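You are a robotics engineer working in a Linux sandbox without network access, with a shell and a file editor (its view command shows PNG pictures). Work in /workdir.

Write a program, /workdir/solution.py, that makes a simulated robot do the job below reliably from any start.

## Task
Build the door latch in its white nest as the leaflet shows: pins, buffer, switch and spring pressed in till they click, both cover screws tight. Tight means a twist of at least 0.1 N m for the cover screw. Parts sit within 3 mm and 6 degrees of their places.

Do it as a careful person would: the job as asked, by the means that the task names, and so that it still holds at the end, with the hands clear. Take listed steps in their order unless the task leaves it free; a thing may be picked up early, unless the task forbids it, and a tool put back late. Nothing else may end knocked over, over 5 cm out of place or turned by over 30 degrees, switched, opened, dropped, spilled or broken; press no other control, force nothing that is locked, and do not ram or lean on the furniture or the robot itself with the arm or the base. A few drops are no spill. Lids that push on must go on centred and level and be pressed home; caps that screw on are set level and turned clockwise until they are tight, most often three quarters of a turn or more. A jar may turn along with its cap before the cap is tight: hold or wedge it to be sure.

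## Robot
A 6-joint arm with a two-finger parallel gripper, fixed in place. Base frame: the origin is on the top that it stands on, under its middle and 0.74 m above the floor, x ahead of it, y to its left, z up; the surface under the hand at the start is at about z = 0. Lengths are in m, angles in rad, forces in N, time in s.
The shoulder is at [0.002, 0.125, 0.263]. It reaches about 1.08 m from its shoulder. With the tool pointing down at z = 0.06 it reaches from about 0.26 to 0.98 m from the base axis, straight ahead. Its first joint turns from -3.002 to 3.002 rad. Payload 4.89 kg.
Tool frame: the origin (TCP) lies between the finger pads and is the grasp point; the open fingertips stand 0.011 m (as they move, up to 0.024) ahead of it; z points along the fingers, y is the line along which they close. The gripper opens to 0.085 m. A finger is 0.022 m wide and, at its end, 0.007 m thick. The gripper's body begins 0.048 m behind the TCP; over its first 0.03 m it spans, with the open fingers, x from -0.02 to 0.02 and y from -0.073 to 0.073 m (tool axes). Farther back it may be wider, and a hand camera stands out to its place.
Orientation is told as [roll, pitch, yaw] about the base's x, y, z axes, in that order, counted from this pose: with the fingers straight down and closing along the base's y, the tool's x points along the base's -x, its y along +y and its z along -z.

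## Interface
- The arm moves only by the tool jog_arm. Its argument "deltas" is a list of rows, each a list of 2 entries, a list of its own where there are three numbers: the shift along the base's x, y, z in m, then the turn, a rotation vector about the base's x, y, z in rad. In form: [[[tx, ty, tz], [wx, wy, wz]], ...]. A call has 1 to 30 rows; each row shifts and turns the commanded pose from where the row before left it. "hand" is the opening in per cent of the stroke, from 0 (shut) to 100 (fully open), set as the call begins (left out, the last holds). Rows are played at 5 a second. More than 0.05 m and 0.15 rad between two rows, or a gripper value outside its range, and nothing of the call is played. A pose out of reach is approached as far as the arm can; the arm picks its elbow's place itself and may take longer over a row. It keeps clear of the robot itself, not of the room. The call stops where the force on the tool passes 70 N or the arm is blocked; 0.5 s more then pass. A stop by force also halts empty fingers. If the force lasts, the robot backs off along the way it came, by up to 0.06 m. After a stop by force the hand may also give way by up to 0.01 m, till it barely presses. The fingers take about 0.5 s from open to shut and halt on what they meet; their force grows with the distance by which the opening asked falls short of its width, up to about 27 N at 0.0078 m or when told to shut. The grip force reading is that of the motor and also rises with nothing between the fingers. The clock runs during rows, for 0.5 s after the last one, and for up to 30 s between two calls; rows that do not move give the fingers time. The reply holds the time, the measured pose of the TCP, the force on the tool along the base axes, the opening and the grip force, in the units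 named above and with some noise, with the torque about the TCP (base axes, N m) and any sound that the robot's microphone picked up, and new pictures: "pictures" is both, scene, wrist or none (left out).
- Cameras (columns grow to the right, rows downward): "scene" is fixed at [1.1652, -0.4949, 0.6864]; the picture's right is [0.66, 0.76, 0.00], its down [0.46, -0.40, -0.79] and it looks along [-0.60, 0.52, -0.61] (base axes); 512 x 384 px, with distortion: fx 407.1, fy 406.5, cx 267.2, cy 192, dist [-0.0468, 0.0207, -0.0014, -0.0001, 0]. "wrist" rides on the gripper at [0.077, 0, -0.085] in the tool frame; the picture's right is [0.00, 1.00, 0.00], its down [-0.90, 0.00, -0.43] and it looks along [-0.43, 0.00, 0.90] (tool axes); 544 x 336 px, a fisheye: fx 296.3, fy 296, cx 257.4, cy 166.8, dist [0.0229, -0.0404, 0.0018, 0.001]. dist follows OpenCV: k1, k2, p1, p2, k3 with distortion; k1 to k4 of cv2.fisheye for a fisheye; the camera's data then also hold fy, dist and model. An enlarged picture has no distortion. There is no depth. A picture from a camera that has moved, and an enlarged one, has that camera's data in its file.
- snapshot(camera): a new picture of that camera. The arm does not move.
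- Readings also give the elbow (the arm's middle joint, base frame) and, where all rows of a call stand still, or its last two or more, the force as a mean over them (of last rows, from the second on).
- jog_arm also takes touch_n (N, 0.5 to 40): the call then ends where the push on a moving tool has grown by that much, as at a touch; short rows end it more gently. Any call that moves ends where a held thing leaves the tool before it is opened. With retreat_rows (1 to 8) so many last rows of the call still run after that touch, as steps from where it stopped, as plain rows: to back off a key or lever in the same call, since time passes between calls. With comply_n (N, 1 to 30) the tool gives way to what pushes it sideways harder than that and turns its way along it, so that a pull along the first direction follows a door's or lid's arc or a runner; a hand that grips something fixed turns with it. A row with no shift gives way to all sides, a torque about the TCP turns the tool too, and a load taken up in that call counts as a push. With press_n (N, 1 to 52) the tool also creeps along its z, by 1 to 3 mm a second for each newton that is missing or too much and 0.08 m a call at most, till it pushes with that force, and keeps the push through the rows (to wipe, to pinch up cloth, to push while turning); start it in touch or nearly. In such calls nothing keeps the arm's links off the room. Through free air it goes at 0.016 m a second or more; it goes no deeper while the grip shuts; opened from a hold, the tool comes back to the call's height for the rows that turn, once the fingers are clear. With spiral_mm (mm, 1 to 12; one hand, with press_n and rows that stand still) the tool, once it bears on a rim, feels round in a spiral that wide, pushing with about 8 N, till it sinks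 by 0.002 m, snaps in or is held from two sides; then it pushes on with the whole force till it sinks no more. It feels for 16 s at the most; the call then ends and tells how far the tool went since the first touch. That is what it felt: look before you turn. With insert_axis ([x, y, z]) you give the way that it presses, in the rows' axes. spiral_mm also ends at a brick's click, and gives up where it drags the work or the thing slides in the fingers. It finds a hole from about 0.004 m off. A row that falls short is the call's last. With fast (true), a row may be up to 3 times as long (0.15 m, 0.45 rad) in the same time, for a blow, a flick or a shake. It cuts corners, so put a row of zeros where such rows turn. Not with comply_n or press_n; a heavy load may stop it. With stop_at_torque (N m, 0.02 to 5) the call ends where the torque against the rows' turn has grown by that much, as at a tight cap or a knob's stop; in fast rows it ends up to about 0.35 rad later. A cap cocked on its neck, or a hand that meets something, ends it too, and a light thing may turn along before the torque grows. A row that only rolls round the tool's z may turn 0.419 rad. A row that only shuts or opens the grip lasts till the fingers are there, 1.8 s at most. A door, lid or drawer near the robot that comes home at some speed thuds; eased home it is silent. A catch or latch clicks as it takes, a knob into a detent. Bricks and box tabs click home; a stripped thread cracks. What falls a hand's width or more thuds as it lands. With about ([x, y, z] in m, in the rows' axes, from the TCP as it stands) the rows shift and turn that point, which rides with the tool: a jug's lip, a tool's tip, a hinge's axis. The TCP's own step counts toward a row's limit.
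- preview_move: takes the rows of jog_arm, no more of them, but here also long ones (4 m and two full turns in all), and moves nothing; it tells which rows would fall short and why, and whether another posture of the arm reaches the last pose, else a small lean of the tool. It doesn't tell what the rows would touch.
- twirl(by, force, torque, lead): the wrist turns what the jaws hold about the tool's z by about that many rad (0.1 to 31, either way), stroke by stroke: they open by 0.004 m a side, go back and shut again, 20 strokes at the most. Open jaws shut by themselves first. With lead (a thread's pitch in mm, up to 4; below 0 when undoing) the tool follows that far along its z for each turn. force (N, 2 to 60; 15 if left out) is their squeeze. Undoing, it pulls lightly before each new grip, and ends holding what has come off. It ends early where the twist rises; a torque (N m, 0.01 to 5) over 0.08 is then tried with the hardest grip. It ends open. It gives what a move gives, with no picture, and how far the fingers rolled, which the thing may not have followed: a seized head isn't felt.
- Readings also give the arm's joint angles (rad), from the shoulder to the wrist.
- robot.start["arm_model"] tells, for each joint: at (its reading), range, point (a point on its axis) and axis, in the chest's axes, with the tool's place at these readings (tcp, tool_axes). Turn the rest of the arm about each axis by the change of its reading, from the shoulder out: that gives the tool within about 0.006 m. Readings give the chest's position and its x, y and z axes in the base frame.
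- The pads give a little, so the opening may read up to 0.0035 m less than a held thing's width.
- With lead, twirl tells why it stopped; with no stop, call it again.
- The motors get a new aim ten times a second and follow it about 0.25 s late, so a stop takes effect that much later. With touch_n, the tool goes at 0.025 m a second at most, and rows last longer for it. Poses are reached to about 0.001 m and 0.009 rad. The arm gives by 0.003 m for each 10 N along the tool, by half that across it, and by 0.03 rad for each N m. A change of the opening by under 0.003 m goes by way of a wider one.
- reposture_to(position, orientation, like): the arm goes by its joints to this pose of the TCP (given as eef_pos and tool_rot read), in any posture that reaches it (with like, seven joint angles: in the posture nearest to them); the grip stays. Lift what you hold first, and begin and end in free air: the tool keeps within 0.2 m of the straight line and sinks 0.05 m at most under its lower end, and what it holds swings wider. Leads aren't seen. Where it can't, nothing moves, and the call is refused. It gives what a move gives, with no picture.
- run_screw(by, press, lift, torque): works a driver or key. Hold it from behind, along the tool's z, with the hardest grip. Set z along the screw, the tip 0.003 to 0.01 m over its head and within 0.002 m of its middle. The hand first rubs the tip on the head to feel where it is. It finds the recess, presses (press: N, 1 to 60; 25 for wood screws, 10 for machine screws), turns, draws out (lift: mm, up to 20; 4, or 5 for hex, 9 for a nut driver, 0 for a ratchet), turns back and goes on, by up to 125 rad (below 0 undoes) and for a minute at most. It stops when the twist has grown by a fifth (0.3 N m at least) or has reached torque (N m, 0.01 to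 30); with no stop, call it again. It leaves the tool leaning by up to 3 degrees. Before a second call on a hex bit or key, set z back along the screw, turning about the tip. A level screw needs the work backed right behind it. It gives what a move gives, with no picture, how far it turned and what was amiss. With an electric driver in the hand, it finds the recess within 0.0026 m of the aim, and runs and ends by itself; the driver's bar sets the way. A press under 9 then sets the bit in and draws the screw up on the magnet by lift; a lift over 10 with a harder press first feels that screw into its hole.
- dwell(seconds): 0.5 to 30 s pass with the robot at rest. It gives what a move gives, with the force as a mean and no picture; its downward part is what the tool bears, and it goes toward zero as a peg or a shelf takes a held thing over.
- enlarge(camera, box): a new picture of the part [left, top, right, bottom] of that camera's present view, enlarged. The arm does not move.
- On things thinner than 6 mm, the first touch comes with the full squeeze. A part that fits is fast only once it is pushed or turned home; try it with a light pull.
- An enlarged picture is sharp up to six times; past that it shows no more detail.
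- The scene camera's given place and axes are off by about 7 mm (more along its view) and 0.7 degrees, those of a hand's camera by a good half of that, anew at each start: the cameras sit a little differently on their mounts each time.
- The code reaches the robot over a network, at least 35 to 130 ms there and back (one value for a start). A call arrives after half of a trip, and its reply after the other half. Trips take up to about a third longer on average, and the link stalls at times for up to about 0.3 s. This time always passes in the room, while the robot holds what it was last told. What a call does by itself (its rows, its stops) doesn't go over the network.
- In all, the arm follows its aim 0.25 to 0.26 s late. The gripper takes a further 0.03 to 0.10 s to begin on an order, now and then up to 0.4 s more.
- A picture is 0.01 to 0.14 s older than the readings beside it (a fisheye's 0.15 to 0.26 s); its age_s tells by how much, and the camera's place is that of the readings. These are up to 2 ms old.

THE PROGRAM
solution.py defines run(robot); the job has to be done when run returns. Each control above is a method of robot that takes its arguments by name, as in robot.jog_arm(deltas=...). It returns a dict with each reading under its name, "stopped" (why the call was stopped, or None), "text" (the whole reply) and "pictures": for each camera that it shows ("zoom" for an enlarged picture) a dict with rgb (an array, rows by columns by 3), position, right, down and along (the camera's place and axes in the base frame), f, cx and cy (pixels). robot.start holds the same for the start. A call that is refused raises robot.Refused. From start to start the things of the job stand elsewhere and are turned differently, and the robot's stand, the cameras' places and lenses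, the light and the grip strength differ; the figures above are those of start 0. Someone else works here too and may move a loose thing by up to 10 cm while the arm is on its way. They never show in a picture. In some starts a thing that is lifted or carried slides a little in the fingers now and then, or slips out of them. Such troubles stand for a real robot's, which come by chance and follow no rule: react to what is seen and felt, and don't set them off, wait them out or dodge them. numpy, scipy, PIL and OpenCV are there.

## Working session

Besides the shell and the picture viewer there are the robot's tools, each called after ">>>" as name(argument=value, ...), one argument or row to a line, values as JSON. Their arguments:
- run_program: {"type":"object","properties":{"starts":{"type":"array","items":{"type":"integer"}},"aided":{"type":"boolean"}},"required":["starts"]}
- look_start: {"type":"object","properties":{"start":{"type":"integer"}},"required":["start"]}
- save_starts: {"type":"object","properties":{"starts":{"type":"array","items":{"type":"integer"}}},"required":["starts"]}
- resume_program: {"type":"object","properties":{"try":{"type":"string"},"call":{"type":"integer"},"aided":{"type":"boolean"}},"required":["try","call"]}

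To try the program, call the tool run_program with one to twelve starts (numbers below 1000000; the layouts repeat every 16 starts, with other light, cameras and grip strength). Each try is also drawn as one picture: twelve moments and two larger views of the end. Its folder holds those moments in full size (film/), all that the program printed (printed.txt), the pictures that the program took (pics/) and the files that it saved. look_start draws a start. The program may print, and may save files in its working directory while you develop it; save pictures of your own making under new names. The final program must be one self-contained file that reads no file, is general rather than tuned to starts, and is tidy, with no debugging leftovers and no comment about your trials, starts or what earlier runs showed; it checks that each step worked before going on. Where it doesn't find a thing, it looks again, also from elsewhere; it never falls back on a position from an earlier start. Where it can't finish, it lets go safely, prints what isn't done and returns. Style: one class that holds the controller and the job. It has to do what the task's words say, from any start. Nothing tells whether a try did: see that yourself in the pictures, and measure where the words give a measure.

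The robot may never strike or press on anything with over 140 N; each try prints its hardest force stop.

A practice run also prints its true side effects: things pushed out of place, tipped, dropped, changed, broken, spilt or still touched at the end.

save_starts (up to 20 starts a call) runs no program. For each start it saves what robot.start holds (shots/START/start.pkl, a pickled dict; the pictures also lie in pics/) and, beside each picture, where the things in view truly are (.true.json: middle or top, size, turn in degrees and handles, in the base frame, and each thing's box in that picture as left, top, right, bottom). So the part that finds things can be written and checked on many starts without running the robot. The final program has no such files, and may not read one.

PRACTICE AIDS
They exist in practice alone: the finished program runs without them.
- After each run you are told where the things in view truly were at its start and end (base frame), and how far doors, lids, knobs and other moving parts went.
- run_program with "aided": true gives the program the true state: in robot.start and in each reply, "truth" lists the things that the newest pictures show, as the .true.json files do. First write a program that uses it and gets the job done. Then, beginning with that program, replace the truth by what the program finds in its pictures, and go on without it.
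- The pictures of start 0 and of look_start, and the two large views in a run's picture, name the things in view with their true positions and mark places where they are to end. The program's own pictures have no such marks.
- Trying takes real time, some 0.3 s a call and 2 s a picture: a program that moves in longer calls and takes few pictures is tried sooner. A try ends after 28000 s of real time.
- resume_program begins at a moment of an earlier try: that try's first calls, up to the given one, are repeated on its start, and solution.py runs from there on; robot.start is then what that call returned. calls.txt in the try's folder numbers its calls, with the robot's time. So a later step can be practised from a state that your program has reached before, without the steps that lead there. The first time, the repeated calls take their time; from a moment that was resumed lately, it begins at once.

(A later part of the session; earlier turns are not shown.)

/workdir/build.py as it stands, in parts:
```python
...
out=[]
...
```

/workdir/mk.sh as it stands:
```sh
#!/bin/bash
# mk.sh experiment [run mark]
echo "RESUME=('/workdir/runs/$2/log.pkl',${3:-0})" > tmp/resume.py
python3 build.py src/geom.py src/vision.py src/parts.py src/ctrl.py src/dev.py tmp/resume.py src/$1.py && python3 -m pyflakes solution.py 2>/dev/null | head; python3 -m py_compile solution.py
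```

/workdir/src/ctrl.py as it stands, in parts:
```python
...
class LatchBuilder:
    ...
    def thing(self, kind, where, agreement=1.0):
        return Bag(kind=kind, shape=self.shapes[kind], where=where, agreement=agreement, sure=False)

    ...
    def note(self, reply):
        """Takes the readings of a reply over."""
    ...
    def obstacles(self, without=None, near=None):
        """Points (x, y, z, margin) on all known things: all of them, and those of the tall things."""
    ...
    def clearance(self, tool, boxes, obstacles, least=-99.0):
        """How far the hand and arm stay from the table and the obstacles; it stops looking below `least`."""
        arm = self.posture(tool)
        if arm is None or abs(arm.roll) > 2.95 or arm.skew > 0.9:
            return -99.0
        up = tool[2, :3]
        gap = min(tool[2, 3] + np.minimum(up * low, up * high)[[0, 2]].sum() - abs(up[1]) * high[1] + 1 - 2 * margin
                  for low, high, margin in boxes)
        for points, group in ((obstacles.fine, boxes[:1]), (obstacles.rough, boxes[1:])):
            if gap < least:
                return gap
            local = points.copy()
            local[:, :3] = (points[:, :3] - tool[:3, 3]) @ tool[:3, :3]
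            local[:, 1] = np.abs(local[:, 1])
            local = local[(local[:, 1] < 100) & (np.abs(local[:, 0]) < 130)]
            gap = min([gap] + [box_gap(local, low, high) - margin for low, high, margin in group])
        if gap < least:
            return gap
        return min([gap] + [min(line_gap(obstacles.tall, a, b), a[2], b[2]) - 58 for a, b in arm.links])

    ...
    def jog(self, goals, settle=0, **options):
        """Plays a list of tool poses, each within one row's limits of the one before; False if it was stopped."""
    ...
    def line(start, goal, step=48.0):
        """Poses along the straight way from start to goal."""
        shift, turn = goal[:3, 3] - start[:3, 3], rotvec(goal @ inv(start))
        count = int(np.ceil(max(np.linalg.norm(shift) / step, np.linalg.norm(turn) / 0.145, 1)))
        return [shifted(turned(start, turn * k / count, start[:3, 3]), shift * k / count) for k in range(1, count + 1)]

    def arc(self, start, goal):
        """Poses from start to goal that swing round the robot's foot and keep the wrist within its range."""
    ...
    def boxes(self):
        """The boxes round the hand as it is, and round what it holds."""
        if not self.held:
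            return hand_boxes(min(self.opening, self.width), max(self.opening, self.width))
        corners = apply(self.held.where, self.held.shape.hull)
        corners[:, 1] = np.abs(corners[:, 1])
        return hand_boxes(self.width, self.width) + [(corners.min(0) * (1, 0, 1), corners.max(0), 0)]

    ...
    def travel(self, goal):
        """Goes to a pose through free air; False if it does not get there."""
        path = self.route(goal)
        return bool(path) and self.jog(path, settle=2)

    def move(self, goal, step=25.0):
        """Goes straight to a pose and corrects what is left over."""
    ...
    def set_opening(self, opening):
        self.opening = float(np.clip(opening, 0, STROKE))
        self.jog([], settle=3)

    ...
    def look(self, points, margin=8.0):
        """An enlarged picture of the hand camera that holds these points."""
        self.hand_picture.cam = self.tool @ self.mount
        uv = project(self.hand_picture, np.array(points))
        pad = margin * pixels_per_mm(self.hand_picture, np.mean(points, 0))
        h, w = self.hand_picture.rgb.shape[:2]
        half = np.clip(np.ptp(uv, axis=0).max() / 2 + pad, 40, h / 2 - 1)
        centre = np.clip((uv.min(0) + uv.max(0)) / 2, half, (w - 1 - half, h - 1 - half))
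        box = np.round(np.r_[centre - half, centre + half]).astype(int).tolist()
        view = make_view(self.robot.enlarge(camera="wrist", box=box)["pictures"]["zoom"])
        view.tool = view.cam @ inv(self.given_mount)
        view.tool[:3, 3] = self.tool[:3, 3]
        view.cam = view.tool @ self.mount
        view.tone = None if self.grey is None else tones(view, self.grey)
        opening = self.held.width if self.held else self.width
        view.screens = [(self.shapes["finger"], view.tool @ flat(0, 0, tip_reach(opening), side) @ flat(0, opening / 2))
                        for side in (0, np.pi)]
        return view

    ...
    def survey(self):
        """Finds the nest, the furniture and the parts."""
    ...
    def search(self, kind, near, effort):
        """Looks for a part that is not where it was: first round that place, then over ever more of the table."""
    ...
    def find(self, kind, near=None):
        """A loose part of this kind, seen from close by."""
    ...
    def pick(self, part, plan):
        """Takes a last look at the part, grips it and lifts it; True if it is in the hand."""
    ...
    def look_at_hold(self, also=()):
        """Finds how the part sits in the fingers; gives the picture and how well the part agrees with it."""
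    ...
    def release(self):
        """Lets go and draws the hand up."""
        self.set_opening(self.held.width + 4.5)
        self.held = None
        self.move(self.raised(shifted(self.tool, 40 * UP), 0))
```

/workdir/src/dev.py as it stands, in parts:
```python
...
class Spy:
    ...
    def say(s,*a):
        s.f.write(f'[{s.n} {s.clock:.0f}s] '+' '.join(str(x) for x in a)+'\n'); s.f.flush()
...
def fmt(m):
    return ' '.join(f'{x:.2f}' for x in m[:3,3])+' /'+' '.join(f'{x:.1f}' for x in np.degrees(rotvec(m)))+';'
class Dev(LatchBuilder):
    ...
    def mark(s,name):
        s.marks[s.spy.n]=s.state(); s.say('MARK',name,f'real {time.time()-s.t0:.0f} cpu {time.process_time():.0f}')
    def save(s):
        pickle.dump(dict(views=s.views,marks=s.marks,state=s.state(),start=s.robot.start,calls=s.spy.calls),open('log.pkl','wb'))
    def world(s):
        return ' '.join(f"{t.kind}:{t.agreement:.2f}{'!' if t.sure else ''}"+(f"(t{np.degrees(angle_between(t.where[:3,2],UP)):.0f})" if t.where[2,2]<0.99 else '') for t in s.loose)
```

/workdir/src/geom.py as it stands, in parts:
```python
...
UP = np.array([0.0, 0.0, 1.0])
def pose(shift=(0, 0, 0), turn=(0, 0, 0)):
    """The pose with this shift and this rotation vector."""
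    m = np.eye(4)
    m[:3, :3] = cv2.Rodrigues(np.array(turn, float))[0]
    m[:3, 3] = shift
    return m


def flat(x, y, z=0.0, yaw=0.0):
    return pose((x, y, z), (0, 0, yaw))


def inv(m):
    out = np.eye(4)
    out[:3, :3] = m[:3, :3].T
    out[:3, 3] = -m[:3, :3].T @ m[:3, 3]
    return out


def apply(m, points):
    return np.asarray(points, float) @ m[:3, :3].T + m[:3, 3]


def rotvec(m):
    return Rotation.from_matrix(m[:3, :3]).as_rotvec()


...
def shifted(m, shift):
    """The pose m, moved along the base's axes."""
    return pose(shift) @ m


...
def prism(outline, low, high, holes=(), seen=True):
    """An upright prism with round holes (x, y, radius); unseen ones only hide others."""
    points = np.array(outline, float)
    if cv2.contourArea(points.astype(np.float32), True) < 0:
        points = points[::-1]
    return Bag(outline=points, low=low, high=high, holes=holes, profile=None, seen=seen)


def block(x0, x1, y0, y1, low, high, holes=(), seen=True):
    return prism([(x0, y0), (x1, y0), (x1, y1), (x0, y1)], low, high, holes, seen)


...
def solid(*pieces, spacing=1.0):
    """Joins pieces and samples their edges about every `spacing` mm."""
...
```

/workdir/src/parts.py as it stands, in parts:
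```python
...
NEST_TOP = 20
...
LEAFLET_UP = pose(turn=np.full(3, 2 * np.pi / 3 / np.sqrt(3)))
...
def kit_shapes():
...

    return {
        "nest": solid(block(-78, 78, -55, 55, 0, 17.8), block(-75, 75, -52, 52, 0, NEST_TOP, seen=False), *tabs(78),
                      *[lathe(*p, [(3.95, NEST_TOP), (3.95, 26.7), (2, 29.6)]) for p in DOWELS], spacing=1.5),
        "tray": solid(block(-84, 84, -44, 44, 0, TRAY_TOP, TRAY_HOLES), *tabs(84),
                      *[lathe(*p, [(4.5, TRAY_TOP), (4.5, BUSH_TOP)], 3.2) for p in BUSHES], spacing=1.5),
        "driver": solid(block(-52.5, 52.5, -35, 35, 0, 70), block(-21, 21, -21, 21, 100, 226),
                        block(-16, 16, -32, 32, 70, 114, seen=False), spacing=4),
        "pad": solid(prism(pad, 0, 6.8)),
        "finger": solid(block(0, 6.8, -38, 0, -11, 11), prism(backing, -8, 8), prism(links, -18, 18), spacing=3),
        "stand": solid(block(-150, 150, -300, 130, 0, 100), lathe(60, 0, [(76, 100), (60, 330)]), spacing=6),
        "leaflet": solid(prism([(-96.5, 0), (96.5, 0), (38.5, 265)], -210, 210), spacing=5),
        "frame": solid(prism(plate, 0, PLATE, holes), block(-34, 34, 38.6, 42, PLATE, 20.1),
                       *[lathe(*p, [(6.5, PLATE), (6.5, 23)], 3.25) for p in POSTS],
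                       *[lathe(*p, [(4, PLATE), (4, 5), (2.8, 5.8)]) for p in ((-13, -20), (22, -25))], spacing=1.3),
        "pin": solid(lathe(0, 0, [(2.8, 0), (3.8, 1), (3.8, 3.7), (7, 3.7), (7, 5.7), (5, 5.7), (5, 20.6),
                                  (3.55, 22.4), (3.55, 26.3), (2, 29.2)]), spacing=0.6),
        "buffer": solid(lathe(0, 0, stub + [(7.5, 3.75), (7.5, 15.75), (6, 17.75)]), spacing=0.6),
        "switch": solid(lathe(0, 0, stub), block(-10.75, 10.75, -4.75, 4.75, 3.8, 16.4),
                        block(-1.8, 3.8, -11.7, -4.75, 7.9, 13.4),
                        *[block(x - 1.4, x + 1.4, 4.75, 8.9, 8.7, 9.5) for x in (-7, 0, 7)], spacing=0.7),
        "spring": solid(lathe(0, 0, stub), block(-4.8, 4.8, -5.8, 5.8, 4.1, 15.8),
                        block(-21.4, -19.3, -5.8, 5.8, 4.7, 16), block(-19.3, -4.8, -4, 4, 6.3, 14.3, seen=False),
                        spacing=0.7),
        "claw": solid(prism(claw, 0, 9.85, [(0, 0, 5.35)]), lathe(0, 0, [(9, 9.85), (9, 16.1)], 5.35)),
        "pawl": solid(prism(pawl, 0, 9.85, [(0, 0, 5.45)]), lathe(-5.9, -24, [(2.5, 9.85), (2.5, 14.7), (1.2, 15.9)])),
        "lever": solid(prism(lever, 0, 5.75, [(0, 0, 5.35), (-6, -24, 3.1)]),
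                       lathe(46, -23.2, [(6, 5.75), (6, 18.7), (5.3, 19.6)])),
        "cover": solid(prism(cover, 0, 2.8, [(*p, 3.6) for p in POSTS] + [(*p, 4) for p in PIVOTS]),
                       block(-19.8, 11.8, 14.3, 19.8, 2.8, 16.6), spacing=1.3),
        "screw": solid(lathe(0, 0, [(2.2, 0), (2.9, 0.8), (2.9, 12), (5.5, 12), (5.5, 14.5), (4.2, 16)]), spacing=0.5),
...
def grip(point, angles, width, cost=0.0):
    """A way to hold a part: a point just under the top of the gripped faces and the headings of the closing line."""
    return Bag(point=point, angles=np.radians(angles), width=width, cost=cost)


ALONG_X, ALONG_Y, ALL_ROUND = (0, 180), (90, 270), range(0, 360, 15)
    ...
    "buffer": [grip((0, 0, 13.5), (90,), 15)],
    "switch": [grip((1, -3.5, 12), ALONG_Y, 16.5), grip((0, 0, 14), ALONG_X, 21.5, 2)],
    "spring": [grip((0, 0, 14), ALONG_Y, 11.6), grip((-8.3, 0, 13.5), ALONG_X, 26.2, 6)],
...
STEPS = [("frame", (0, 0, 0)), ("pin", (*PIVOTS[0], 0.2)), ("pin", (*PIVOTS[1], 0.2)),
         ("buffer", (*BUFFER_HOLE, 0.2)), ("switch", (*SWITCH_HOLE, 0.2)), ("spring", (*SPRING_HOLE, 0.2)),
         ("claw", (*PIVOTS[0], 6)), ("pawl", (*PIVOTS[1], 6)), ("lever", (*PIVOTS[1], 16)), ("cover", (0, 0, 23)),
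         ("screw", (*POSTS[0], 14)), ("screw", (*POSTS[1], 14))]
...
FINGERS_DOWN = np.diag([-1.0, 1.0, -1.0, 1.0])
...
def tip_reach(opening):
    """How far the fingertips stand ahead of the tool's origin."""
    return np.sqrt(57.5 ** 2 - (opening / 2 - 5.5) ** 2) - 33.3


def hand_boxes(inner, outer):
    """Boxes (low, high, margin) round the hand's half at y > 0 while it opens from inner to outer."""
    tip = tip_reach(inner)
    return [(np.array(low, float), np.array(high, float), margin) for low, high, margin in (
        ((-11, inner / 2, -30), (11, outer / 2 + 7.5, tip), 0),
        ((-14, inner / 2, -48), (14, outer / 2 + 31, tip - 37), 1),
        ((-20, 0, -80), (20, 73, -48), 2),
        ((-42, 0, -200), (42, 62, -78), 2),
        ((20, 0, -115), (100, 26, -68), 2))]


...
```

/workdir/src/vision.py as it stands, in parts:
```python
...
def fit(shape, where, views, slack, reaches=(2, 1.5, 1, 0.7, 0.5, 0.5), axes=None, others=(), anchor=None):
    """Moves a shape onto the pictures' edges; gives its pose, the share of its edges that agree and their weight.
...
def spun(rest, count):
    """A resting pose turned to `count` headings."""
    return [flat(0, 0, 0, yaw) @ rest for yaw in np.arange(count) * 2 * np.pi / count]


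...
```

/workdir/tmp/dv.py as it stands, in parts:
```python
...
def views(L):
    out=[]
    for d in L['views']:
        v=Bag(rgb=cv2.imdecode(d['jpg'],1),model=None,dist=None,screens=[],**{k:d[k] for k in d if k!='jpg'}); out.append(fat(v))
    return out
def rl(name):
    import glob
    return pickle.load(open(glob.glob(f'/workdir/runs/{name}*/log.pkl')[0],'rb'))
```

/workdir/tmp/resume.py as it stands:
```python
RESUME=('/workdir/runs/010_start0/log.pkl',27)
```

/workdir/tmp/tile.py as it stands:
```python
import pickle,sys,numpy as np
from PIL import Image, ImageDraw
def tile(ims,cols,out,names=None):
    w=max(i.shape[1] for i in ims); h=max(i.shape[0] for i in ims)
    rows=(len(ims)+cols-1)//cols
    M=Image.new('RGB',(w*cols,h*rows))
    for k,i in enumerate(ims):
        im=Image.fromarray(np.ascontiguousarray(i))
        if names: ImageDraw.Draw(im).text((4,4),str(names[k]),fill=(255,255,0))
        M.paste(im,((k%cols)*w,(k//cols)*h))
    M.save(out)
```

View /workdir/tmp/a.png

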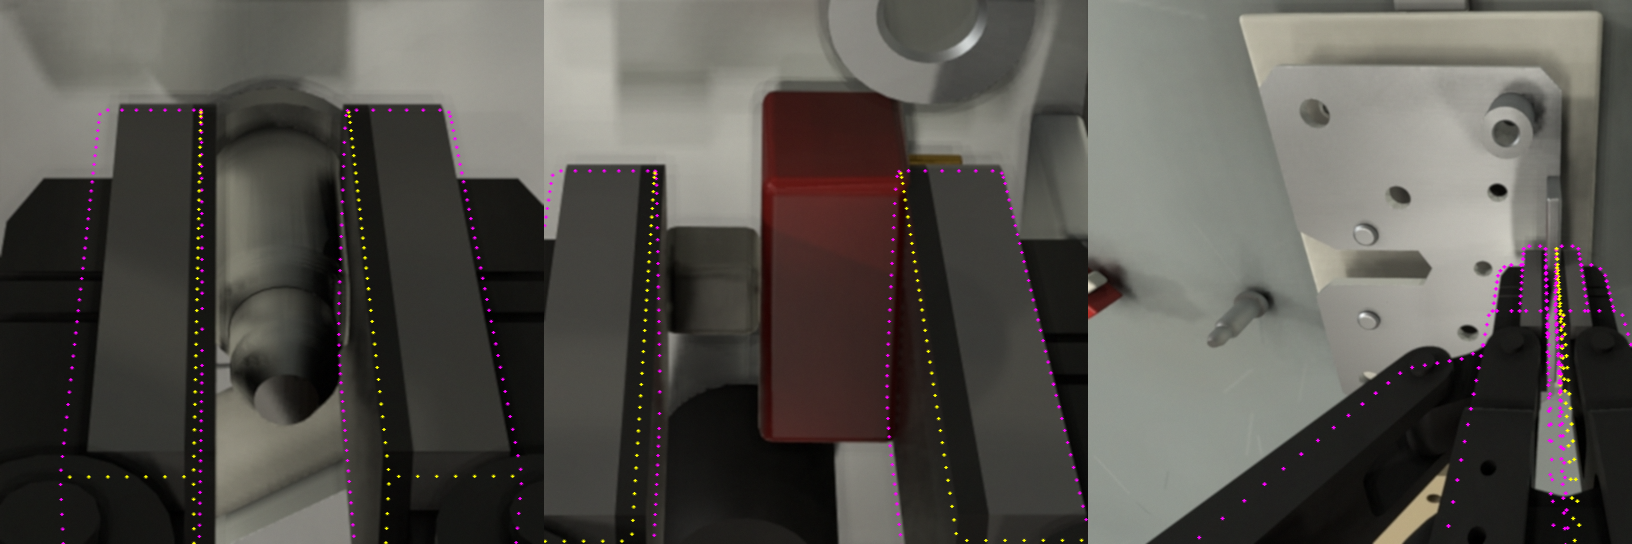

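```bash
cd /workdir && python3 - <<'EOF'
p='src/parts.py'; s=open(p).read()
s=s.replace("""        "pad": solid(prism(pad, 0, 6.8)),
""","""        "jaws": solid(prism(pad, -6.5, 6.5)),
""")
s=s.replace("block(-21.4, -19.3, -5.8, 5.8, 4.7, 16)","block(-21.4, -19.3, -5.8, 5.8, 4, 16)")
s=s.replace("""        ((-11, inner / 2, -30), (11, outer / 2 + 7.5, tip), 0),
        ((-14, inner / 2, -48), (14, outer / 2 + 31, tip - 37), 1),
""","""        ((-11, inner / 2, -30), (11, outer / 2 + 7, tip), 0),
        ((-7.5, inner / 2, -30), (7.5, outer / 2 + 14, tip - 4.5), 0),
        ((-14, inner / 2, -48), (14, outer / 2 + 40, tip - 34), 1),
""")
s=s.replace("""[grip((1, -3.5, 12), ALONG_Y, 16.5), grip((0, 0, 14), ALONG_X, 21.5, 2)]""","""[grip((0, 0, 15.5), ALONG_Y, 9.5), grip((0, 0, 14), ALONG_X, 21.5, 2), grip((1, -3.5, 12), ALONG_Y, 16.5, 3)]""")
open(p,'w').write(s)
p='src/ctrl.py'; s=open(p).read()
s=s.replace("((obstacles.fine, boxes[:1]), (obstacles.rough, boxes[1:]))","((obstacles.fine, boxes[:2]), (obstacles.rough, boxes[2:]))")
s=s.replace("""view.tool @ flat(0, 0, tip_reach(opening), side) @ flat(0, opening / 2))
                        for side in (0, np.pi)]""","""view.tool @ flat(0, 0, 0, side) @ flat(0, opening / 2, tip_reach(opening))
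                         @ LEAFLET_UP) for side in (0, np.pi)]""")
open(p,'w').write(s)
EOF
cat > src/x_a.py <<'EOF'
ENGAGE={'frame':9.6,'pin':3.7,'buffer':3.7,'switch':3.7,'spring':3.7,'claw':23.4,'pawl':23.4,'lever':13.4,'cover':6.4,'screw':12}
def run(robot):
    b=Dev(robot); say=b.say
    try:
        if not b.resumed: b.survey(); say('nest',fmt(b.fixed['nest'].where),'mount',fmt(inv(b.given_mount)@b.mount),b.world()); b.mark('survey')
        latch=b.fixed['nest'].where@flat(0,0,NEST_TOP)
        if not b.built:
            for T in (flat(218,142,30,2.0)@FINGERS_DOWN,flat(218,142,30,0)@FINGERS_DOWN,flat(1200,142,30,0)@FINGERS_DOWN):
                r=b.robot.preview_move(deltas=[[((T[:3,3]-b.tool[:3,3])/1000).tolist(),rotvec(T@inv(b.tool)).tolist()]]); say('preview',r)
        for i,(kind,at) in enumerate(STEPS):
            if i<len(b.built): continue
            b.tag=kind; part=b.find(kind); say('found',kind,fmt(part.where))
            seat=latch@flat(*at); t=time.time(); up=2.2 if kind=='switch' else 0
            plan=b.plan(part,[shifted(seat,up*UP)@s for s in spun(np.eye(4),24 if part.shape.round else 1)])
            say('plan',plan and (round(plan.cost,1),fmt(plan.hold.tool),plan.opening),round(time.time()-t,1))
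            plan.target=shifted(plan.target,-up*UP)
            if not b.pick(part,plan): say('pick failed',b.width); break
            goal=lambda h: shifted(plan.target,h*UP)@inv(b.held.where)
            ok=b.travel(goal(ENGAGE[kind]+12))
            w=b.held.where; v,a=b.look_at_hold([seat[:3,3]]); say('hover',ok,b.width,fmt(inv(w)@b.held.where),round(a,2))
            b.move(shifted(goal(ENGAGE[kind]+1.5),{0:(1,0.5,0),1:(2,0,0),6:(0,1.5,0)}.get(i,(0,0,0)))); b.mark('above '+kind)
            depth=lambda: fmt(inv(plan.target)@b.tool@b.held.where)
            say('before',depth(),b.force)
            if i in (1,3,4,5,10): b.jog([],3,press_n=10,spiral_mm=3,insert_axis=[0,0,-1])
            elif i==2: b.jog([],10,press_n=8,comply_n=1.5)
            elif i in (0,6,11): b.jog([],15,press_n=5,comply_n=1.5)
            else: b.jog(b.line(b.tool,goal(-1.5),2),2,touch_n=6,comply_n=1.5)
            say('after',depth(),b.force,b.reply['torque'],b.width)
            b.jog([],3); say('rest',depth(),b.force)
            if kind=='screw':
                b.mark('screw in')
                b.note(b.robot.twirl(by=25,force=20,torque=0.15,lead=1.0)); say('twirl',depth(),b.force,b.width)
            b.release(); b.built.append(b.thing(kind,plan.target))
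            v=b.look(apply(plan.target,part.shape.hull),10); f=fit(part.shape,plan.target,[v],(1,1,0.05,1e-3,1e-3,0.1),others=[(t.shape,t.where) for t in b.built[:-1]]); say('placed',fmt(inv(plan.target)@f.where),round(f.agreement,2),[(t['name'],t['foot_top_z'],t['yaw'],t['tilt']) for t in b.spy.truth if kind in t['name']])
            if kind in ('switch','spring'):
                b.set_opening(0); T=plan.target@flat(0,0,16.4+tip_reach(0),np.pi/2*(kind=='spring'))@FINGERS_DOWN; b.travel(shifted(T,15*UP)); b.move(shifted(T,5*UP))
                b.jog([],8,press_n=12); say('top',fmt(inv(T)@b.tool),b.force); b.move(shifted(T,40*UP))
            b.mark(kind)
    except Exception:
        say(traceback.format_exc())
    b.save()
EOF
./mk.sh x_a 010_start3 27
```

```text
(no output)
```

>>> resume_program(
  try="010_start3",
  call=27,
  aided=true,
)

```text
start 3: the program ran to its end; ended at 274 s after 132 calls; force stops 0; side effects: none; picture: runs/013_start3/film.png
truly, at the start (base frame, m): latch frame middle [0.364, 0.047, 0.012], turned -175.0 degrees; latch claw middle [0.413, 0.166, 0.008], turned -23.0 degrees; latch pawl middle [0.15, 0.338, 0.008], turned -10.0 degrees; release lever middle [0.238, 0.303, 0.01], turned 52.0 degrees; latch cover middle [0.359, 0.342, 0.009], turned 27.0 degrees; pivot pin middle [0.552, 0.155, 0.015], turned 24.0 degrees; pivot pin middle [0.486, 0.451, 0.015], turned 134.0 degrees; rubber buffer middle [0.583, 0.399, 0.009], turned 121.0 degrees; micro switch middle [0.515, 0.376, 0.008], turned -60.0 degrees; pawl spring middle [0.741, 0.145, 0.007], turned -165.0 degrees; cover screw middle [0.788, 0.121, 0.008], turned 6.0 degrees; leaflet middle [0.56, 0.601, 0.133], turned 0.0 degrees
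truly, at the end (base frame, m): latch frame middle [0.5, 0.27, 0.032], turned 0.0 degrees; latch claw middle [0.413, 0.166, 0.008], turned -23.0 degrees; latch pawl middle [0.15, 0.338, 0.008], turned -10.0 degrees; release lever middle [0.238, 0.303, 0.01], turned 52.0 degrees; latch cover middle [0.359, 0.342, 0.009], turned 27.0 degrees; pivot pin middle [0.474, 0.262, 0.035], turned -19.0 degrees; pivot pin middle [0.528, 0.28, 0.035], turned 117.0 degrees; rubber buffer middle [0.5, 0.287, 0.029], turned 43.0 degrees; micro switch middle [0.516, 0.377, 0.008], turned -60.0 degrees; pawl spring middle [0.741, 0.145, 0.007], turned -165.0 degrees; cover screw middle [0.788, 0.121, 0.008], turned 6.0 degrees; cover screw middle [0.581, 0.354, 0.008], turned -15.0 degrees; way bar (green end pushed in: it drives in; red: o middle [0.72, 0.408, 0.108], slid to 0.005 (shut -0.005, open 0.005); electric cross screwdriver shaft middle [0.722, 0.413, 0.055], turned to -0.0 degrees (shut 0.0, open 360.0); tool block middle [0.722, 0.413, 0.035], turned -18.0 degrees; leaflet middle [0.56, 0.601, 0.133], turned 0.0 degrees
truly, parts that move: way bar (green end pushed in: it drives in; red: o slides from -5 (shut) to 5 (open) mm: 5 at the start, 5 to 5 on the way, 5 at the end; electric cross screwdriver shaft turns from 0 (shut) to 360 (open) degrees: -0 at the start, -0 to -0 on the way, -0 at the end
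```

```bash
cd /workdir && cat runs/013_start3/trace.txt | grep -v '^\[.*found' | cut -c1-420
```

```text
[29 52s]     preview_move {} | would fall short: row 1 (row 1: the arm would meet the robot's body; short by 0.075 m and 0.052 rad; no clear posture reaches the last pose from here; it does with the tool turned by [0.087, 0.244, 0.0] rad about the base axes) F None w None
[29 52s] preview {'stopped': None, 'text': "would fall short: row 1 (row 1: the arm would meet the robot's body; short by 0.075 m and 0.052 rad; no clear posture reaches the last pose from here; it does with the tool turned by [0.087, 0.244, 0.0] rad about the base axes)", 'would fall short': "row 1 (row 1: the arm would meet the robot's body; short by 0.075 m and 0.052 rad; no clear posture reaches the last pose fro
[30 52s]     preview_move {} | would fall short: row 1 (row 1: the arm would meet the robot's body; short by 0.088 m and 0.524 rad; no clear posture reaches the last pose from here; it does with the tool turned by [0.192, 0.192, 0.0] rad about the base axes) F None w None
[30 52s] preview {'stopped': None, 'text': "would fall short: row 1 (row 1: the arm would meet the robot's body; short by 0.088 m and 0.524 rad; no clear posture reaches the last pose from here; it does with the tool turned by [0.192, 0.192, 0.0] rad about the base axes)", 'would fall short': "row 1 (row 1: the arm would meet the robot's body; short by 0.088 m and 0.524 rad; no clear posture reaches the last pose fro
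[31 52s]     preview_move {} | would fall short: row 1 (row 1: joint 3 at its end (1 is at the shoulder); short by 0.226 m and 0.628 rad; no clear posture reaches the last pose from here) F None w None
[31 52s] preview {'stopped': None, 'text': 'would fall short: row 1 (row 1: joint 3 at its end (1 is at the shoulder); short by 0.226 m and 0.628 rad; no clear posture reaches the last pose from here)', 'would fall short': 'row 1 (row 1: joint 3 at its end (1 is at the shoulder); short by 0.226 m and 0.628 rad; no clear posture reaches the last pose from here)', 'truth': [{'name': 'latch frame', 'centre': [0.364, 0.0
[33 57s] plan (np.float64(1.8), '0.00 40.30 32.07 /0.0 180.0 0.0;', 12.4) 0.4
[46 83s] hover True 4.0 0.66 0.67 -0.04 /1.1 0.2 -0.1; 0.5
[49 86s] MARK above frame real 32 cpu 2
[49 86s] before 1.27 1.21 12.01 /0.2 -0.5 0.2; [ 0.3  0.3 -3.3]
[50 90s] after -0.40 0.03 5.23 /-1.9 -0.3 -0.4; [-1.1  0.5 -1.1] [-0.07, 0.0, 0.0] 4.0
[51 91s] rest -0.56 -0.31 3.75 /-1.7 -0.2 -0.4; [-1.4 -0.9 -4. ]
[56 96s] placed -0.27 -0.07 -0.02 /0.0 0.0 -0.2; 0.76 [('latch frame', [0.02, 0.043], 0.0, 0)]
[56 96s] MARK frame real 42 cpu 2
[60 104s] plan (np.float64(0.3), '0.00 0.00 33.20 /0.0 180.0 0.0;', 19) 0.1
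[73 126s] hover True 9.9 -0.35 0.63 -0.03 /0.8 -0.0 -0.0; 0.86
[76 130s] MARK above pin real 69 cpu 4
[76 130s] before 1.61 1.32 5.84 /-0.1 0.0 0.1; [0.4 0.  0.9]
[77 134s]     jog_arm {'press_n': 10, 'spiral_mm': 3, 'insert_axis': [0, 0, -1]} | the tool went since the first touch: [-0.0025, 0.0004, -0.0038] / heard: snap / stopped in row 3: it sank and bears again, or is held from two sides; the commanded pose is now the measured one F [1.1, -0.7, 1.1] w 0.0099
[77 134s] after -0.41 0.10 -0.56 /0.2 -0.0 0.1; [ 1.1 -0.7  1.1] [0.04, -0.04, 0.02] 9.9
[78 135s] rest -0.41 0.10 -0.56 /0.2 -0.0 0.1; [-0.3  0.3 -0.7]
[83 140s] placed -0.57 0.01 -0.00 /0.0 -0.0 0.6; 0.89 [('pivot pin', [0.02, 0.05], -19.0, 0), ('pivot pin', [0.0, 0.029], 134.0, 0)]
[83 140s] MARK pin real 83 cpu 5
[91 160s] plan (np.float64(0.2), '0.00 0.00 33.20 /0.0 180.0 0.0;', 19) 0.1
[104 182s] hover True 10.1 -0.52 0.46 -0.03 /0.5 -0.6 -0.0; 0.84
[107 186s] MARK above pin real 130 cpu 9
[107 186s] before -0.46 0.41 4.84 /0.1 -0.1 -0.3; [0.  0.  0.3]
[108 188s]     jog_arm {'press_n': 8, 'comply_n': 1.5} | heard: snap F [-1.0, 1.9, 7.0] w 0.0096
[108 188s] after -0.63 0.24 2.04 /0.2 -0.3 -0.3; [-1.   1.9  7. ] [0.04, 0.04, 0.0] 9.6
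[109 189s] rest -0.63 0.24 2.04 /0.2 -0.3 -0.3; [-0.2  2.2  7. ]
[114 195s] placed -0.41 0.12 -0.00 /-0.0 0.0 -0.4; 0.86 [('pivot pin', [0.02, 0.05], -19.0, 0), ('pivot pin', [0.02, 0.05], 117.0, 0)]
[114 195s] MARK pin real 141 cpu 9
[118 203s] plan (np.float64(0.7), '0.00 0.00 30.67 /0.0 180.0 0.0;', 24) 0.1
[131 225s] hover True 14.7 0.53 0.10 0.00 /-0.8 -0.3 -0.0; 0.84
[134 229s] MARK above buffer real 172 cpu 11
[134 229s] before 0.48 0.19 5.12 /0.1 -0.5 -0.3; [ 0.7  0.3 -1.2]
[135 231s]     jog_arm {'press_n': 10, 'spiral_mm': 3, 'insert_axis': [0, 0, -1]} | the tool went since the first touch: [-0.0007, -0.0002, -0.001] / heard: snap / stopped in row 3: it sank and bears again, or is held from two sides; the commanded pose is now the measured one F [-0.7, -1.0, -0.1] w 0.0147
[135 231s] after 0.34 -0.34 -1.28 /0.1 -0.4 -0.3; [-0.7 -1.  -0.1] [0.04, 0.04, -0.02] 14.7
[136 232s] rest 0.32 -0.35 -1.28 /0.0 -0.5 -0.3; [-0.8 -1.1 -0.8]
[141 238s] placed -0.43 -0.37 -0.01 /0.0 -0.0 -0.5; 0.92 [('rubber buffer', [0.02, 0.038], 43.0, 0)]
[141 238s] MARK buffer real 182 cpu 11
[145 247s] plan (np.float64(4.3), '0.00 0.00 38.50 /0.0 180.0 0.0;', 18.5) 0.2
[159 274s] pick failed 23.0
```

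```bash
cd /workdir/tmp && cat >> dv.py <<'EOF'
def fmt(m): return ' '.join(f'{x:.2f}' for x in m[:3,3])+' /'+' '.join(f'{x:.2f}' for x in np.degrees(rotvec(m)))+';'
def calls(L,a,b):
    for n,name,k,r in L['calls']:
        if a<=n<=b: print(n,name,len(k.get('deltas',[])),{x:(round(y,1) if isinstance(y,float) else y) for x,y in k.items() if x!='deltas'},r.get('eef_pos'),r.get('ft_force'),r.get('width'),r.get('grasp_force'),(r.get('stopped') or '')[:40],r.get('heard',''))
EOF
cat > v2.py <<'EOF'
from dv import *
L=rl('013_start3'); V=views(L); sh=kit_shapes()
calls(L,64,72); calls(L,95,104); calls(L,149,159)
print([(i,v.n,v.tag,v.held and 1) for i,v in enumerate(V)])
tile([v.rgb for v in V if v.held and v.tag=='pin']+[V[-1].rgb],3,'a.png')
EOF
python3 v2.py
```

```text
64 jog_arm 3 {'hand': 22.4} [0.5515, 0.1554, 0.0599] [-0.6, -0.4, -0.3] 0.019 0.1  
65 jog_arm 3 {'hand': 22.4} [0.5518, 0.1552, 0.0589] [-0.7, 0.2, 0.3] 0.019 0.0  
66 jog_arm 8 {'hand': 22.4, 'touch_n': 4} [0.5511, 0.1557, 0.0337] [0.0, -0.6, 0.1] 0.019 0.1  
67 jog_arm 3 {'hand': 22.4} [0.5519, 0.1548, 0.0327] [-0.2, -0.2, 0.3] 0.019 0.0  
68 jog_arm 3 {'hand': 22.4} [0.5502, 0.156, 0.033] [1.0, 0.9, -0.4] 0.019 0.1  
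69 jog_arm 3 {'hand': 22.4} [0.5516, 0.1558, 0.0331] [-0.1, -0.4, -0.3] 0.019 0.0  
70 jog_arm 3 {'hand': 0.0} [0.5516, 0.1558, 0.033] [0.4, -0.1, 0.5] 0.0099 27.0  
71 jog_arm 5 {'hand': 0.0} [0.5523, 0.1554, 0.0684] [0.2, -0.2, -0.7] 0.0099 27.5  
72 jog_arm 12 {'hand': 0.0} [0.4719, 0.262, 0.0685] [-0.1, 0.2, 0.0] 0.0099 27.2  
95 jog_arm 3 {'hand': 22.4} [0.4854, 0.4517, 0.059] [0.4, 0.6, -0.5] 0.0189 0.0  
96 jog_arm 3 {'hand': 22.4} [0.4854, 0.4517, 0.059] [-0.4, -0.9, -0.2] 0.0189 0.0  
97 jog_arm 8 {'hand': 22.4, 'touch_n': 4} [0.4848, 0.4524, 0.0324] [0.0, 0.0, 0.4] 0.0189 0.1  
98 jog_arm 3 {'hand': 22.4} [0.4853, 0.4516, 0.0335] [0.9, 0.3, -0.3] 0.0189 0.1  
99 jog_arm 3 {'hand': 22.4} [0.4852, 0.4507, 0.0334] [0.0, 0.5, -0.3] 0.0189 0.0  
100 jog_arm 3 {'hand': 22.4} [0.4859, 0.4516, 0.0331] [-0.1, 0.1, 0.0] 0.0189 0.0  
101 jog_arm 3 {'hand': 0.0} [0.486, 0.4516, 0.0331] [-1.1, 0.0, 0.6] 0.0101 26.7  
102 jog_arm 5 {'hand': 0.0} [0.4865, 0.4522, 0.0682] [0.2, 0.3, 0.5] 0.0101 26.8  
103 jog_arm 10 {'hand': 0.0} [0.5279, 0.2785, 0.0711] [0.0, -0.5, -0.3] 0.0101 26.3  
104 enlarge 0 {'camera': 'wrist', 'box': [198, 173, 285, 259]} None None None None  
149 jog_arm 3 {'hand': 21.8} [0.5179, 0.3781, 0.0648] [0.6, -0.5, -0.3] 0.0183 0.1  
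150 jog_arm 3 {'hand': 21.8} [0.5188, 0.3783, 0.0636] [0.4, -0.5, 0.4] 0.0183 0.0  
151 jog_arm 8 {'hand': 21.8, 'touch_n': 4} [0.5186, 0.3785, 0.0376] [0.1, -0.4, -0.4] 0.0183 0.1  
152 jog_arm 3 {'hand': 21.8} [0.5181, 0.3794, 0.0387] [0.1, 0.3, -0.9] 0.0183 0.1  
153 jog_arm 3 {'hand': 21.8} [0.518, 0.3784, 0.0388] [-0.2, 0.1, 0.6] 0.0183 0.1  
154 jog_arm 3 {'hand': 21.8} [0.518, 0.3784, 0.0388] [-0.2, -1.2, 0.2] 0.0183 0.0  
155 jog_arm 3 {'hand': 0.0} [0.5181, 0.3785, 0.0406] [-0.5, -0.1, 5.1] 0.0 16.8  
156 jog_arm 3 {'hand': 26.5} [0.5181, 0.3785, 0.0406] [-0.7, -0.4, 0.1] 0.023 0.2  
157 jog_arm 4 {'hand': 26.5} [0.5187, 0.378, 0.0791] [-0.7, -0.6, -0.9] 0.023 0.0  
158 jog_arm 3 {'hand': 26.5} [0.5181, 0.3785, 0.0797] [-0.4, 0.8, 1.2] 0.023 0.0  
159 jog_arm 3 {'hand': 26.5} [0.5187, 0.3792, 0.0816] [0.4, -0.7, -0.5] 0.023 0.0  
[(0, 33, 'frame', None), (1, 35, 'frame', None), (2, 46, 'frame', 1), (3, 56, 'frame', None), (4, 58, 'pin', None), (5, 60, 'pin', None), (6, 62, 'pin', None), (7, 73, 'pin', 1), (8, 83, 'pin', None), (9, 85, 'pin', None), (10, 87, 'pin', None), (11, 89, 'pin', None), (12, 91, 'pin', None), (13, 93, 'pin', None), (14, 104, 'pin', 1), (15, 114, 'pin', None), (16, 116, 'buffer', None), (17, 118, 'buffer', None), (18, 120, 'buffer', None), (19, 131, 'buffer', 1), (20, 141, 'buffer', None), (21, 143, 'switch', None), (22, 145, 'switch', None), (23, 147, 'switch', None)]
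```

View /workdir/tmp/a.png

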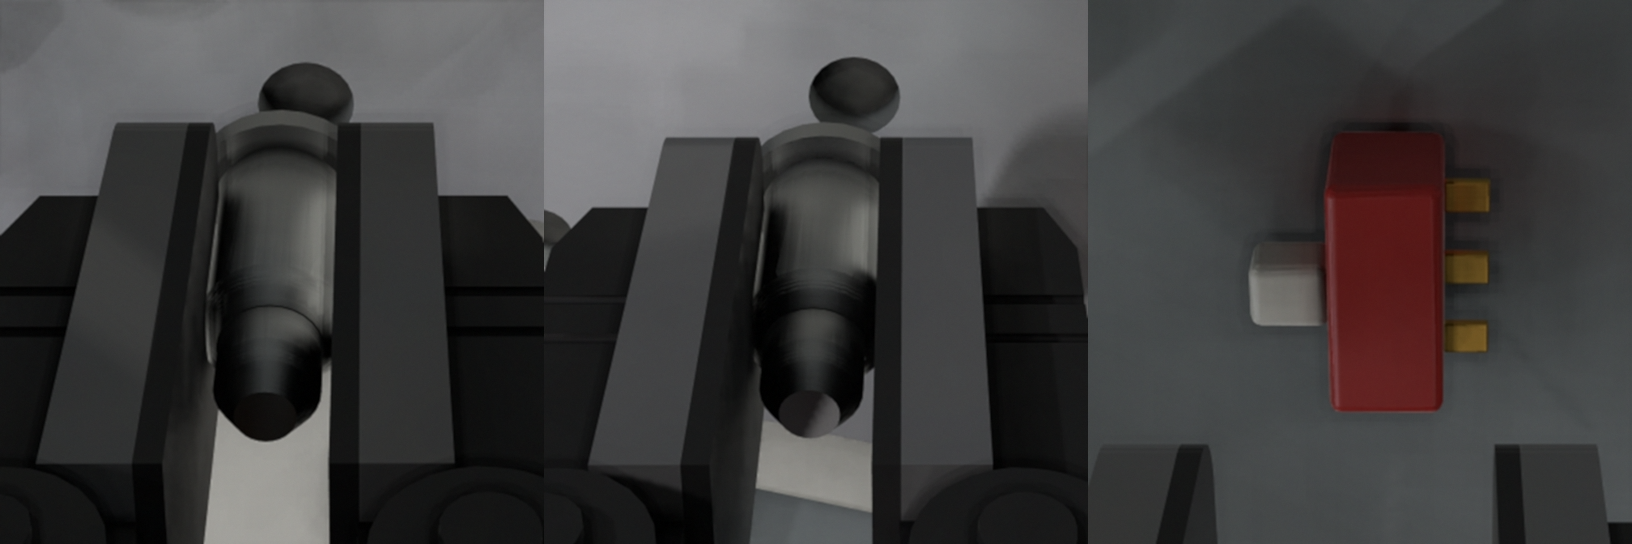

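```bash
cd /workdir/tmp && cat > v2.py <<'EOF'
from dv import *
L=rl('013_start3'); cmd=None; rows=[]
for n,name,k,r in L['calls']:
    if name!='jog_arm': continue
    p=np.array(r['eef_pos'])*1000; d=np.sum([x[0] for x in k['deltas']],0)*1000
    if cmd is None or r['stopped'] or 'press_n' in k: cmd=p.copy(); last=p; print('reset'); continue
    cmd+=d
    if 84<n<135: print(n,len(k['deltas']),'d',d.round(1),'moved',(p-last).round(1),'err',(p-cmd).round(1),np.array(r['joint angles']).round(3).tolist())
    last=p
for n,name,k,r in rl('011_start0')['calls']:
    if n in (205,206,207): print(r['ft_force'],r['torque'])
EOF
python3 v2.py
```

```text
reset
reset
reset
86 21 d [-10.4  22.9   0.4] moved [-11.2  21.9  -0.4] err [-0.7 -0.3 -0.6] [0.002, 0.792, 0.0, 1.36, 2.154, 1.576, -1.908]
88 16 d [-290.   317.4    0.8] moved [-289.9  318.1    0.1] err [-0.7  0.4 -1.3] [0.585, 0.583, 0.0, 1.749, 2.33, 1.569, 0.115]
90 21 d [-21.3  11.7   0.7] moved [-20.3  11.2   0.8] err [ 0.3 -0.1 -1.3] [0.62, 0.571, 0.0, 1.775, 2.349, 1.574, -1.937]
92 21 d [  5.6 -12.3 -30.2] moved [  6.3 -11.4 -30. ] err [ 1.   0.8 -1.1] [0.599, 0.616, 0.0, 1.798, 2.416, 1.571, 0.099]
94 3 d [ -0.9  -0.8 -16.2] moved [ -0.8  -1.8 -15.4] err [ 1.1 -0.2 -0.2] [0.597, 0.642, 0.0, 1.805, 2.447, 1.571, 0.103]
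95 3 d [-0.1  1.  -0.8] moved [-0.1  1.2 -1. ] err [ 1.1  0.  -0.4] [0.597, 0.646, 0.0, 1.803, 2.447, 1.571, 0.105]
96 3 d [ 0.  -0.2  0.2] moved [0. 0. 0.] err [ 1.1  0.2 -0.6] [0.597, 0.646, 0.0, 1.803, 2.447, 1.571, 0.105]
97 8 d [  0.   -0.2 -25.8] moved [ -0.6   0.7 -26.6] err [ 0.5  1.2 -1.3] [0.599, 0.696, 0.0, 1.808, 2.503, 1.571, 0.106]
98 3 d [ 0.6 -0.9  0.8] moved [ 0.5 -0.8  1.1] err [ 0.4  1.3 -1. ] [0.599, 0.693, 0.0, 1.808, 2.501, 1.571, 0.105]
99 3 d [ 0.1 -0.1 -0.3] moved [-0.1 -0.9 -0.1] err [ 0.2  0.5 -0.8] [0.597, 0.693, 0.0, 1.81, 2.501, 1.571, 0.103]
100 3 d [ 0.2  0.8 -0.2] moved [ 0.7  0.9 -0.3] err [ 0.7  0.6 -0.9] [0.597, 0.695, 0.0, 1.806, 2.501, 1.571, 0.105]
101 3 d [0 0 0] moved [0.1 0.  0. ] err [ 0.8  0.6 -0.9] [0.597, 0.695, 0.0, 1.806, 2.501, 1.571, 0.098]
102 5 d [ 0.  0. 36.] moved [ 0.5  0.6 35.1] err [ 1.3  1.2 -1.8] [0.597, 0.63, 0.0, 1.798, 2.426, 1.571, 0.098]
103 10 d [  41.7 -172.     1. ] moved [  41.4 -173.7    2.9] err [ 1.  -0.5  0.1] [0.29, 0.503, 0.0, 2.032, 2.532, 1.576, 0.024]
105 3 d [  1.2   1.8 -12.3] moved [  1.    1.1 -11.8] err [ 0.8 -1.2  0.7] [0.291, 0.531, 0.0, 2.03, 2.559, 1.574, 0.035]
106 3 d [ 0.2  0.7 -0.5] moved [0.7 1.8 0. ] err [ 1.3 -0.1  1.2] [0.297, 0.536, 0.0, 2.016, 2.536, 1.581, 0.031]
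107 3 d [-0.5 -1.1 -0.5] moved [-1.1 -0.9 -0.9] err [0.7 0.1 0.8] [0.295, 0.536, 0.0, 2.026, 2.552, 1.578, 0.038]
reset
109 3 d [0 0 0] moved [0. 0. 0.] err [0. 0. 0.] [0.293, 0.539, 0.0, 2.03, 2.564, 1.576, 0.037]
110 3 d [0 0 0] moved [ 0.  -0.1 -0.1] err [ 0.  -0.1 -0.1] [0.293, 0.539, 0.0, 2.03, 2.564, 1.576, 0.037]
111 4 d [ 0.  0. 40.] moved [-0.8 -0.5 37.4] err [-0.8 -0.6 -2.7] [0.293, 0.459, 0.0, 2.019, 2.473, 1.576, 0.037]
112 3 d [0.8 0.5 2.6] moved [0.6 0.7 1.8] err [-1.  -0.4 -3.5] [0.293, 0.456, 0.0, 2.016, 2.468, 1.576, 0.037]
113 3 d [ 0.2 -0.2  0.8] moved [ 0.1 -0.1  1.3] err [-1.1 -0.3 -3. ] [0.293, 0.454, 0.0, 2.016, 2.463, 1.576, 0.037]
115 9 d [ 70.1 117.5  -0.3] moved [ 68.9 116.4  -0.5] err [-2.3 -1.4 -3.2] [0.435, 0.665, 0.0, 1.628, 2.285, 1.573, 0.131]
117 21 d [-20.2  17.4   0.2] moved [-18.   17.6   0.8] err [-0.1 -1.2 -2.6] [0.471, 0.654, 0.0, 1.644, 2.297, 1.574, -1.929]
119 21 d [  3.2 -14.7 -23.6] moved [  2.  -14.2 -24.3] err [-1.4 -0.7 -3.3] [0.45, 0.682, 0.0, 1.677, 2.354, 1.573, 0.136]
121 3 d [  1.   -0.6 -15.3] moved [  1.6  -0.4 -15.8] err [-0.7 -0.5 -3.8] [0.447, 0.709, 0.0, 1.686, 2.398, 1.569, 0.124]
122 3 d [-0.6 -0.2  0.5] moved [-0.8 -0.7  0. ] err [-0.9 -1.1 -4.2] [0.449, 0.71, 0.0, 1.681, 2.388, 1.573, 0.134]
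123 3 d [0.2 0.5 0.5] moved [-0.3  1.6  1.1] err [-1.4 -0.  -3.6] [0.449, 0.707, 0.0, 1.686, 2.398, 1.571, 0.134]
124 8 d [  0.5  -1.1 -26.6] moved [  1.2  -1.1 -26.6] err [-0.7 -0.1 -3.6] [0.447, 0.756, 0.0, 1.684, 2.438, 1.573, 0.127]
125 3 d [-0.7  0.  -0. ] moved [0.1 0.  0.1] err [ 0.1 -0.1 -3.4] [0.447, 0.756, 0.0, 1.684, 2.438, 1.573, 0.127]
126 3 d [-0.8  0.  -0.1] moved [-1.5 -0.2 -0.3] err [-0.6 -0.3 -3.6] [0.449, 0.754, 0.0, 1.688, 2.44, 1.573, 0.127]
127 3 d [0.7 0.2 0.2] moved [1.  0.  0.1] err [-0.3 -0.6 -3.6] [0.447, 0.754, 0.0, 1.693, 2.452, 1.569, 0.136]
128 3 d [0 0 0] moved [ 0.1 -0.1 -0.1] err [-0.2 -0.7 -3.7] [0.443, 0.754, 0.0, 1.691, 2.449, 1.56, 0.133]
129 5 d [ 0.  0. 36.] moved [ 0.2 -0.9 36.1] err [ 0.  -1.6 -3.6] [0.442, 0.689, 0.0, 1.686, 2.379, 1.56, 0.131]
130 16 d [ -82.5 -111.     0.1] moved [ -82.9 -110.2   -0.1] err [-0.4 -0.8 -3.8] [0.323, 0.485, 0.0, 2.084, 2.562, 1.574, 1.365]
132 3 d [ -0.2  -0.7 -10.3] moved [ -1.1  -0.7 -10.1] err [-1.3 -0.8 -3.6] [0.316, 0.503, 0.0, 2.112, 2.634, 1.559, 1.367]
133 3 d [ 0.9  0.  -0.2] moved [1.5 0.2 0.2] err [-0.7 -0.7 -3.2] [0.318, 0.504, 0.0, 2.103, 2.62, 1.562, 1.36]
134 3 d [-0.6 -0.2 -0.4] moved [-0.4 -0.3 -0.5] err [-0.5 -0.8 -3.3] [0.321, 0.506, 0.0, 2.105, 2.627, 1.571, 1.37]
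reset
[-5.9, 1.2, 23.1] [0.46, 0.19, 0.07]
[-7.1, 1.4, 28.3] [0.49, 0.21, 0.05]
[-8.2, 1.5, 30.7] [0.6, 0.26, 0.13]
```

```bash
cd /workdir && cat > src/x_b.py <<'EOF'
import re
def run(robot):
    b=Dev(robot); say=b.say; out=[]
    try:
        foot=b.arm.foot*(1,1,0)
        b.travel(flat(560,100,300)@FINGERS_DOWN)
        for z in (30,150,300):
          for az in (-45,-20,0,20,40,60,80,100):
            line=f'z{z} az{az}:'
            for lean in (0,15,-20):
              for yaw in (0,90,-90,150):
                if lean and yaw: continue
                T=lambda r,zz: shifted(flat(0,0,0,np.radians(az))@pose((r,0,zz),(0,np.radians(lean),0))@flat(0,0,0,np.radians(yaw))@FINGERS_DOWN,foot)
                path=b.arc(b.tool,T(480,300)); path=path[::-1][::6][::-1]+[T(480,z)]; k=len(path); rs=np.arange(370,140,-10); path+=[T(r,z) for r in rs]
                rows=[[((g[:3,3]-l[:3,3])/1000).tolist(),rotvec(g@inv(l)).tolist()] for l,g in zip([b.tool]+path,path)][:30]
                r=b.spy.r.preview_move(deltas=rows); t=r.get('would fall short')
                m=re.search(r'row (\d+): ([^;]*);',t) if t else None
                i=int(m.group(1))-1-k if m else None
                line+=f" l{lean}y{yaw}={'ok' if not m else (rs[i] if i>=0 else 'path')}{'' if not m or 'body' in t else '('+m.group(2)[:22]+')'}"
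                if not t and not out: out.append(1); say(r['text'])
            say(line)
    except Exception:
        say(traceback.format_exc())
EOF
./mk.sh x_b 010_start3 27
```

```text
(no output)
```

>>> resume_program(
  try="010_start3",
  call=27,
)

```text
start 3: the program ran to its end; ended at 70 s after 146 calls; force stops 0; side effects: none; picture: runs/014_start3/film.png
truly, at the start (base frame, m): latch frame middle [0.364, 0.047, 0.012], turned -175.0 degrees; latch claw middle [0.413, 0.166, 0.008], turned -23.0 degrees; latch pawl middle [0.15, 0.338, 0.008], turned -10.0 degrees; release lever middle [0.238, 0.303, 0.01], turned 52.0 degrees; latch cover middle [0.359, 0.342, 0.009], turned 27.0 degrees; pivot pin middle [0.552, 0.155, 0.015], turned 24.0 degrees; pivot pin middle [0.486, 0.451, 0.015], turned 134.0 degrees; rubber buffer middle [0.583, 0.399, 0.009], turned 121.0 degrees; micro switch middle [0.515, 0.376, 0.008], turned -60.0 degrees; pawl spring middle [0.741, 0.145, 0.007], turned -165.0 degrees; cover screw middle [0.788, 0.121, 0.008], turned 6.0 degrees; leaflet middle [0.56, 0.601, 0.133], turned 0.0 degrees
truly, at the end (base frame, m): latch frame middle [0.364, 0.047, 0.012], turned -175.0 degrees; latch claw middle [0.413, 0.166, 0.008], turned -23.0 degrees; latch pawl middle [0.15, 0.338, 0.008], turned -10.0 degrees; release lever middle [0.238, 0.303, 0.01], turned 52.0 degrees; latch cover middle [0.359, 0.342, 0.009], turned 27.0 degrees; pivot pin middle [0.552, 0.155, 0.015], turned 24.0 degrees; pivot pin middle [0.486, 0.451, 0.015], turned 134.0 degrees; rubber buffer middle [0.583, 0.399, 0.009], turned 121.0 degrees; micro switch middle [0.515, 0.376, 0.008], turned -60.0 degrees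; pawl spring middle [0.741, 0.145, 0.007], turned -165.0 degrees; cover screw middle [0.788, 0.121, 0.008], turned 6.0 degrees; cover screw middle [0.581, 0.354, 0.008], turned -15.0 degrees; electric cross screwdriver middle [0.722, 0.412, 0.159], turned -18.0 degrees; way bar (green end pushed in: it drives in; red: o middle [0.72, 0.408, 0.108], slid to 0.005 (shut -0.005, open 0.005); electric cross screwdriver shaft middle [0.722, 0.413, 0.055], turned to -0.0 degrees (shut 0.0, open 360.0); tool block middle [0.722, 0.413, 0.035], turned -18.0 degrees
truly, parts that move: way bar (green end pushed in: it drives in; red: o slides from -5 (shut) to 5 (open) mm: 5 at the start, 5 to 5 on the way, 5 at the end; electric cross screwdriver shaft turns from 0 (shut) to 360 (open) degrees: -0 at the start, -0 to -0 on the way, -0 at the end
```

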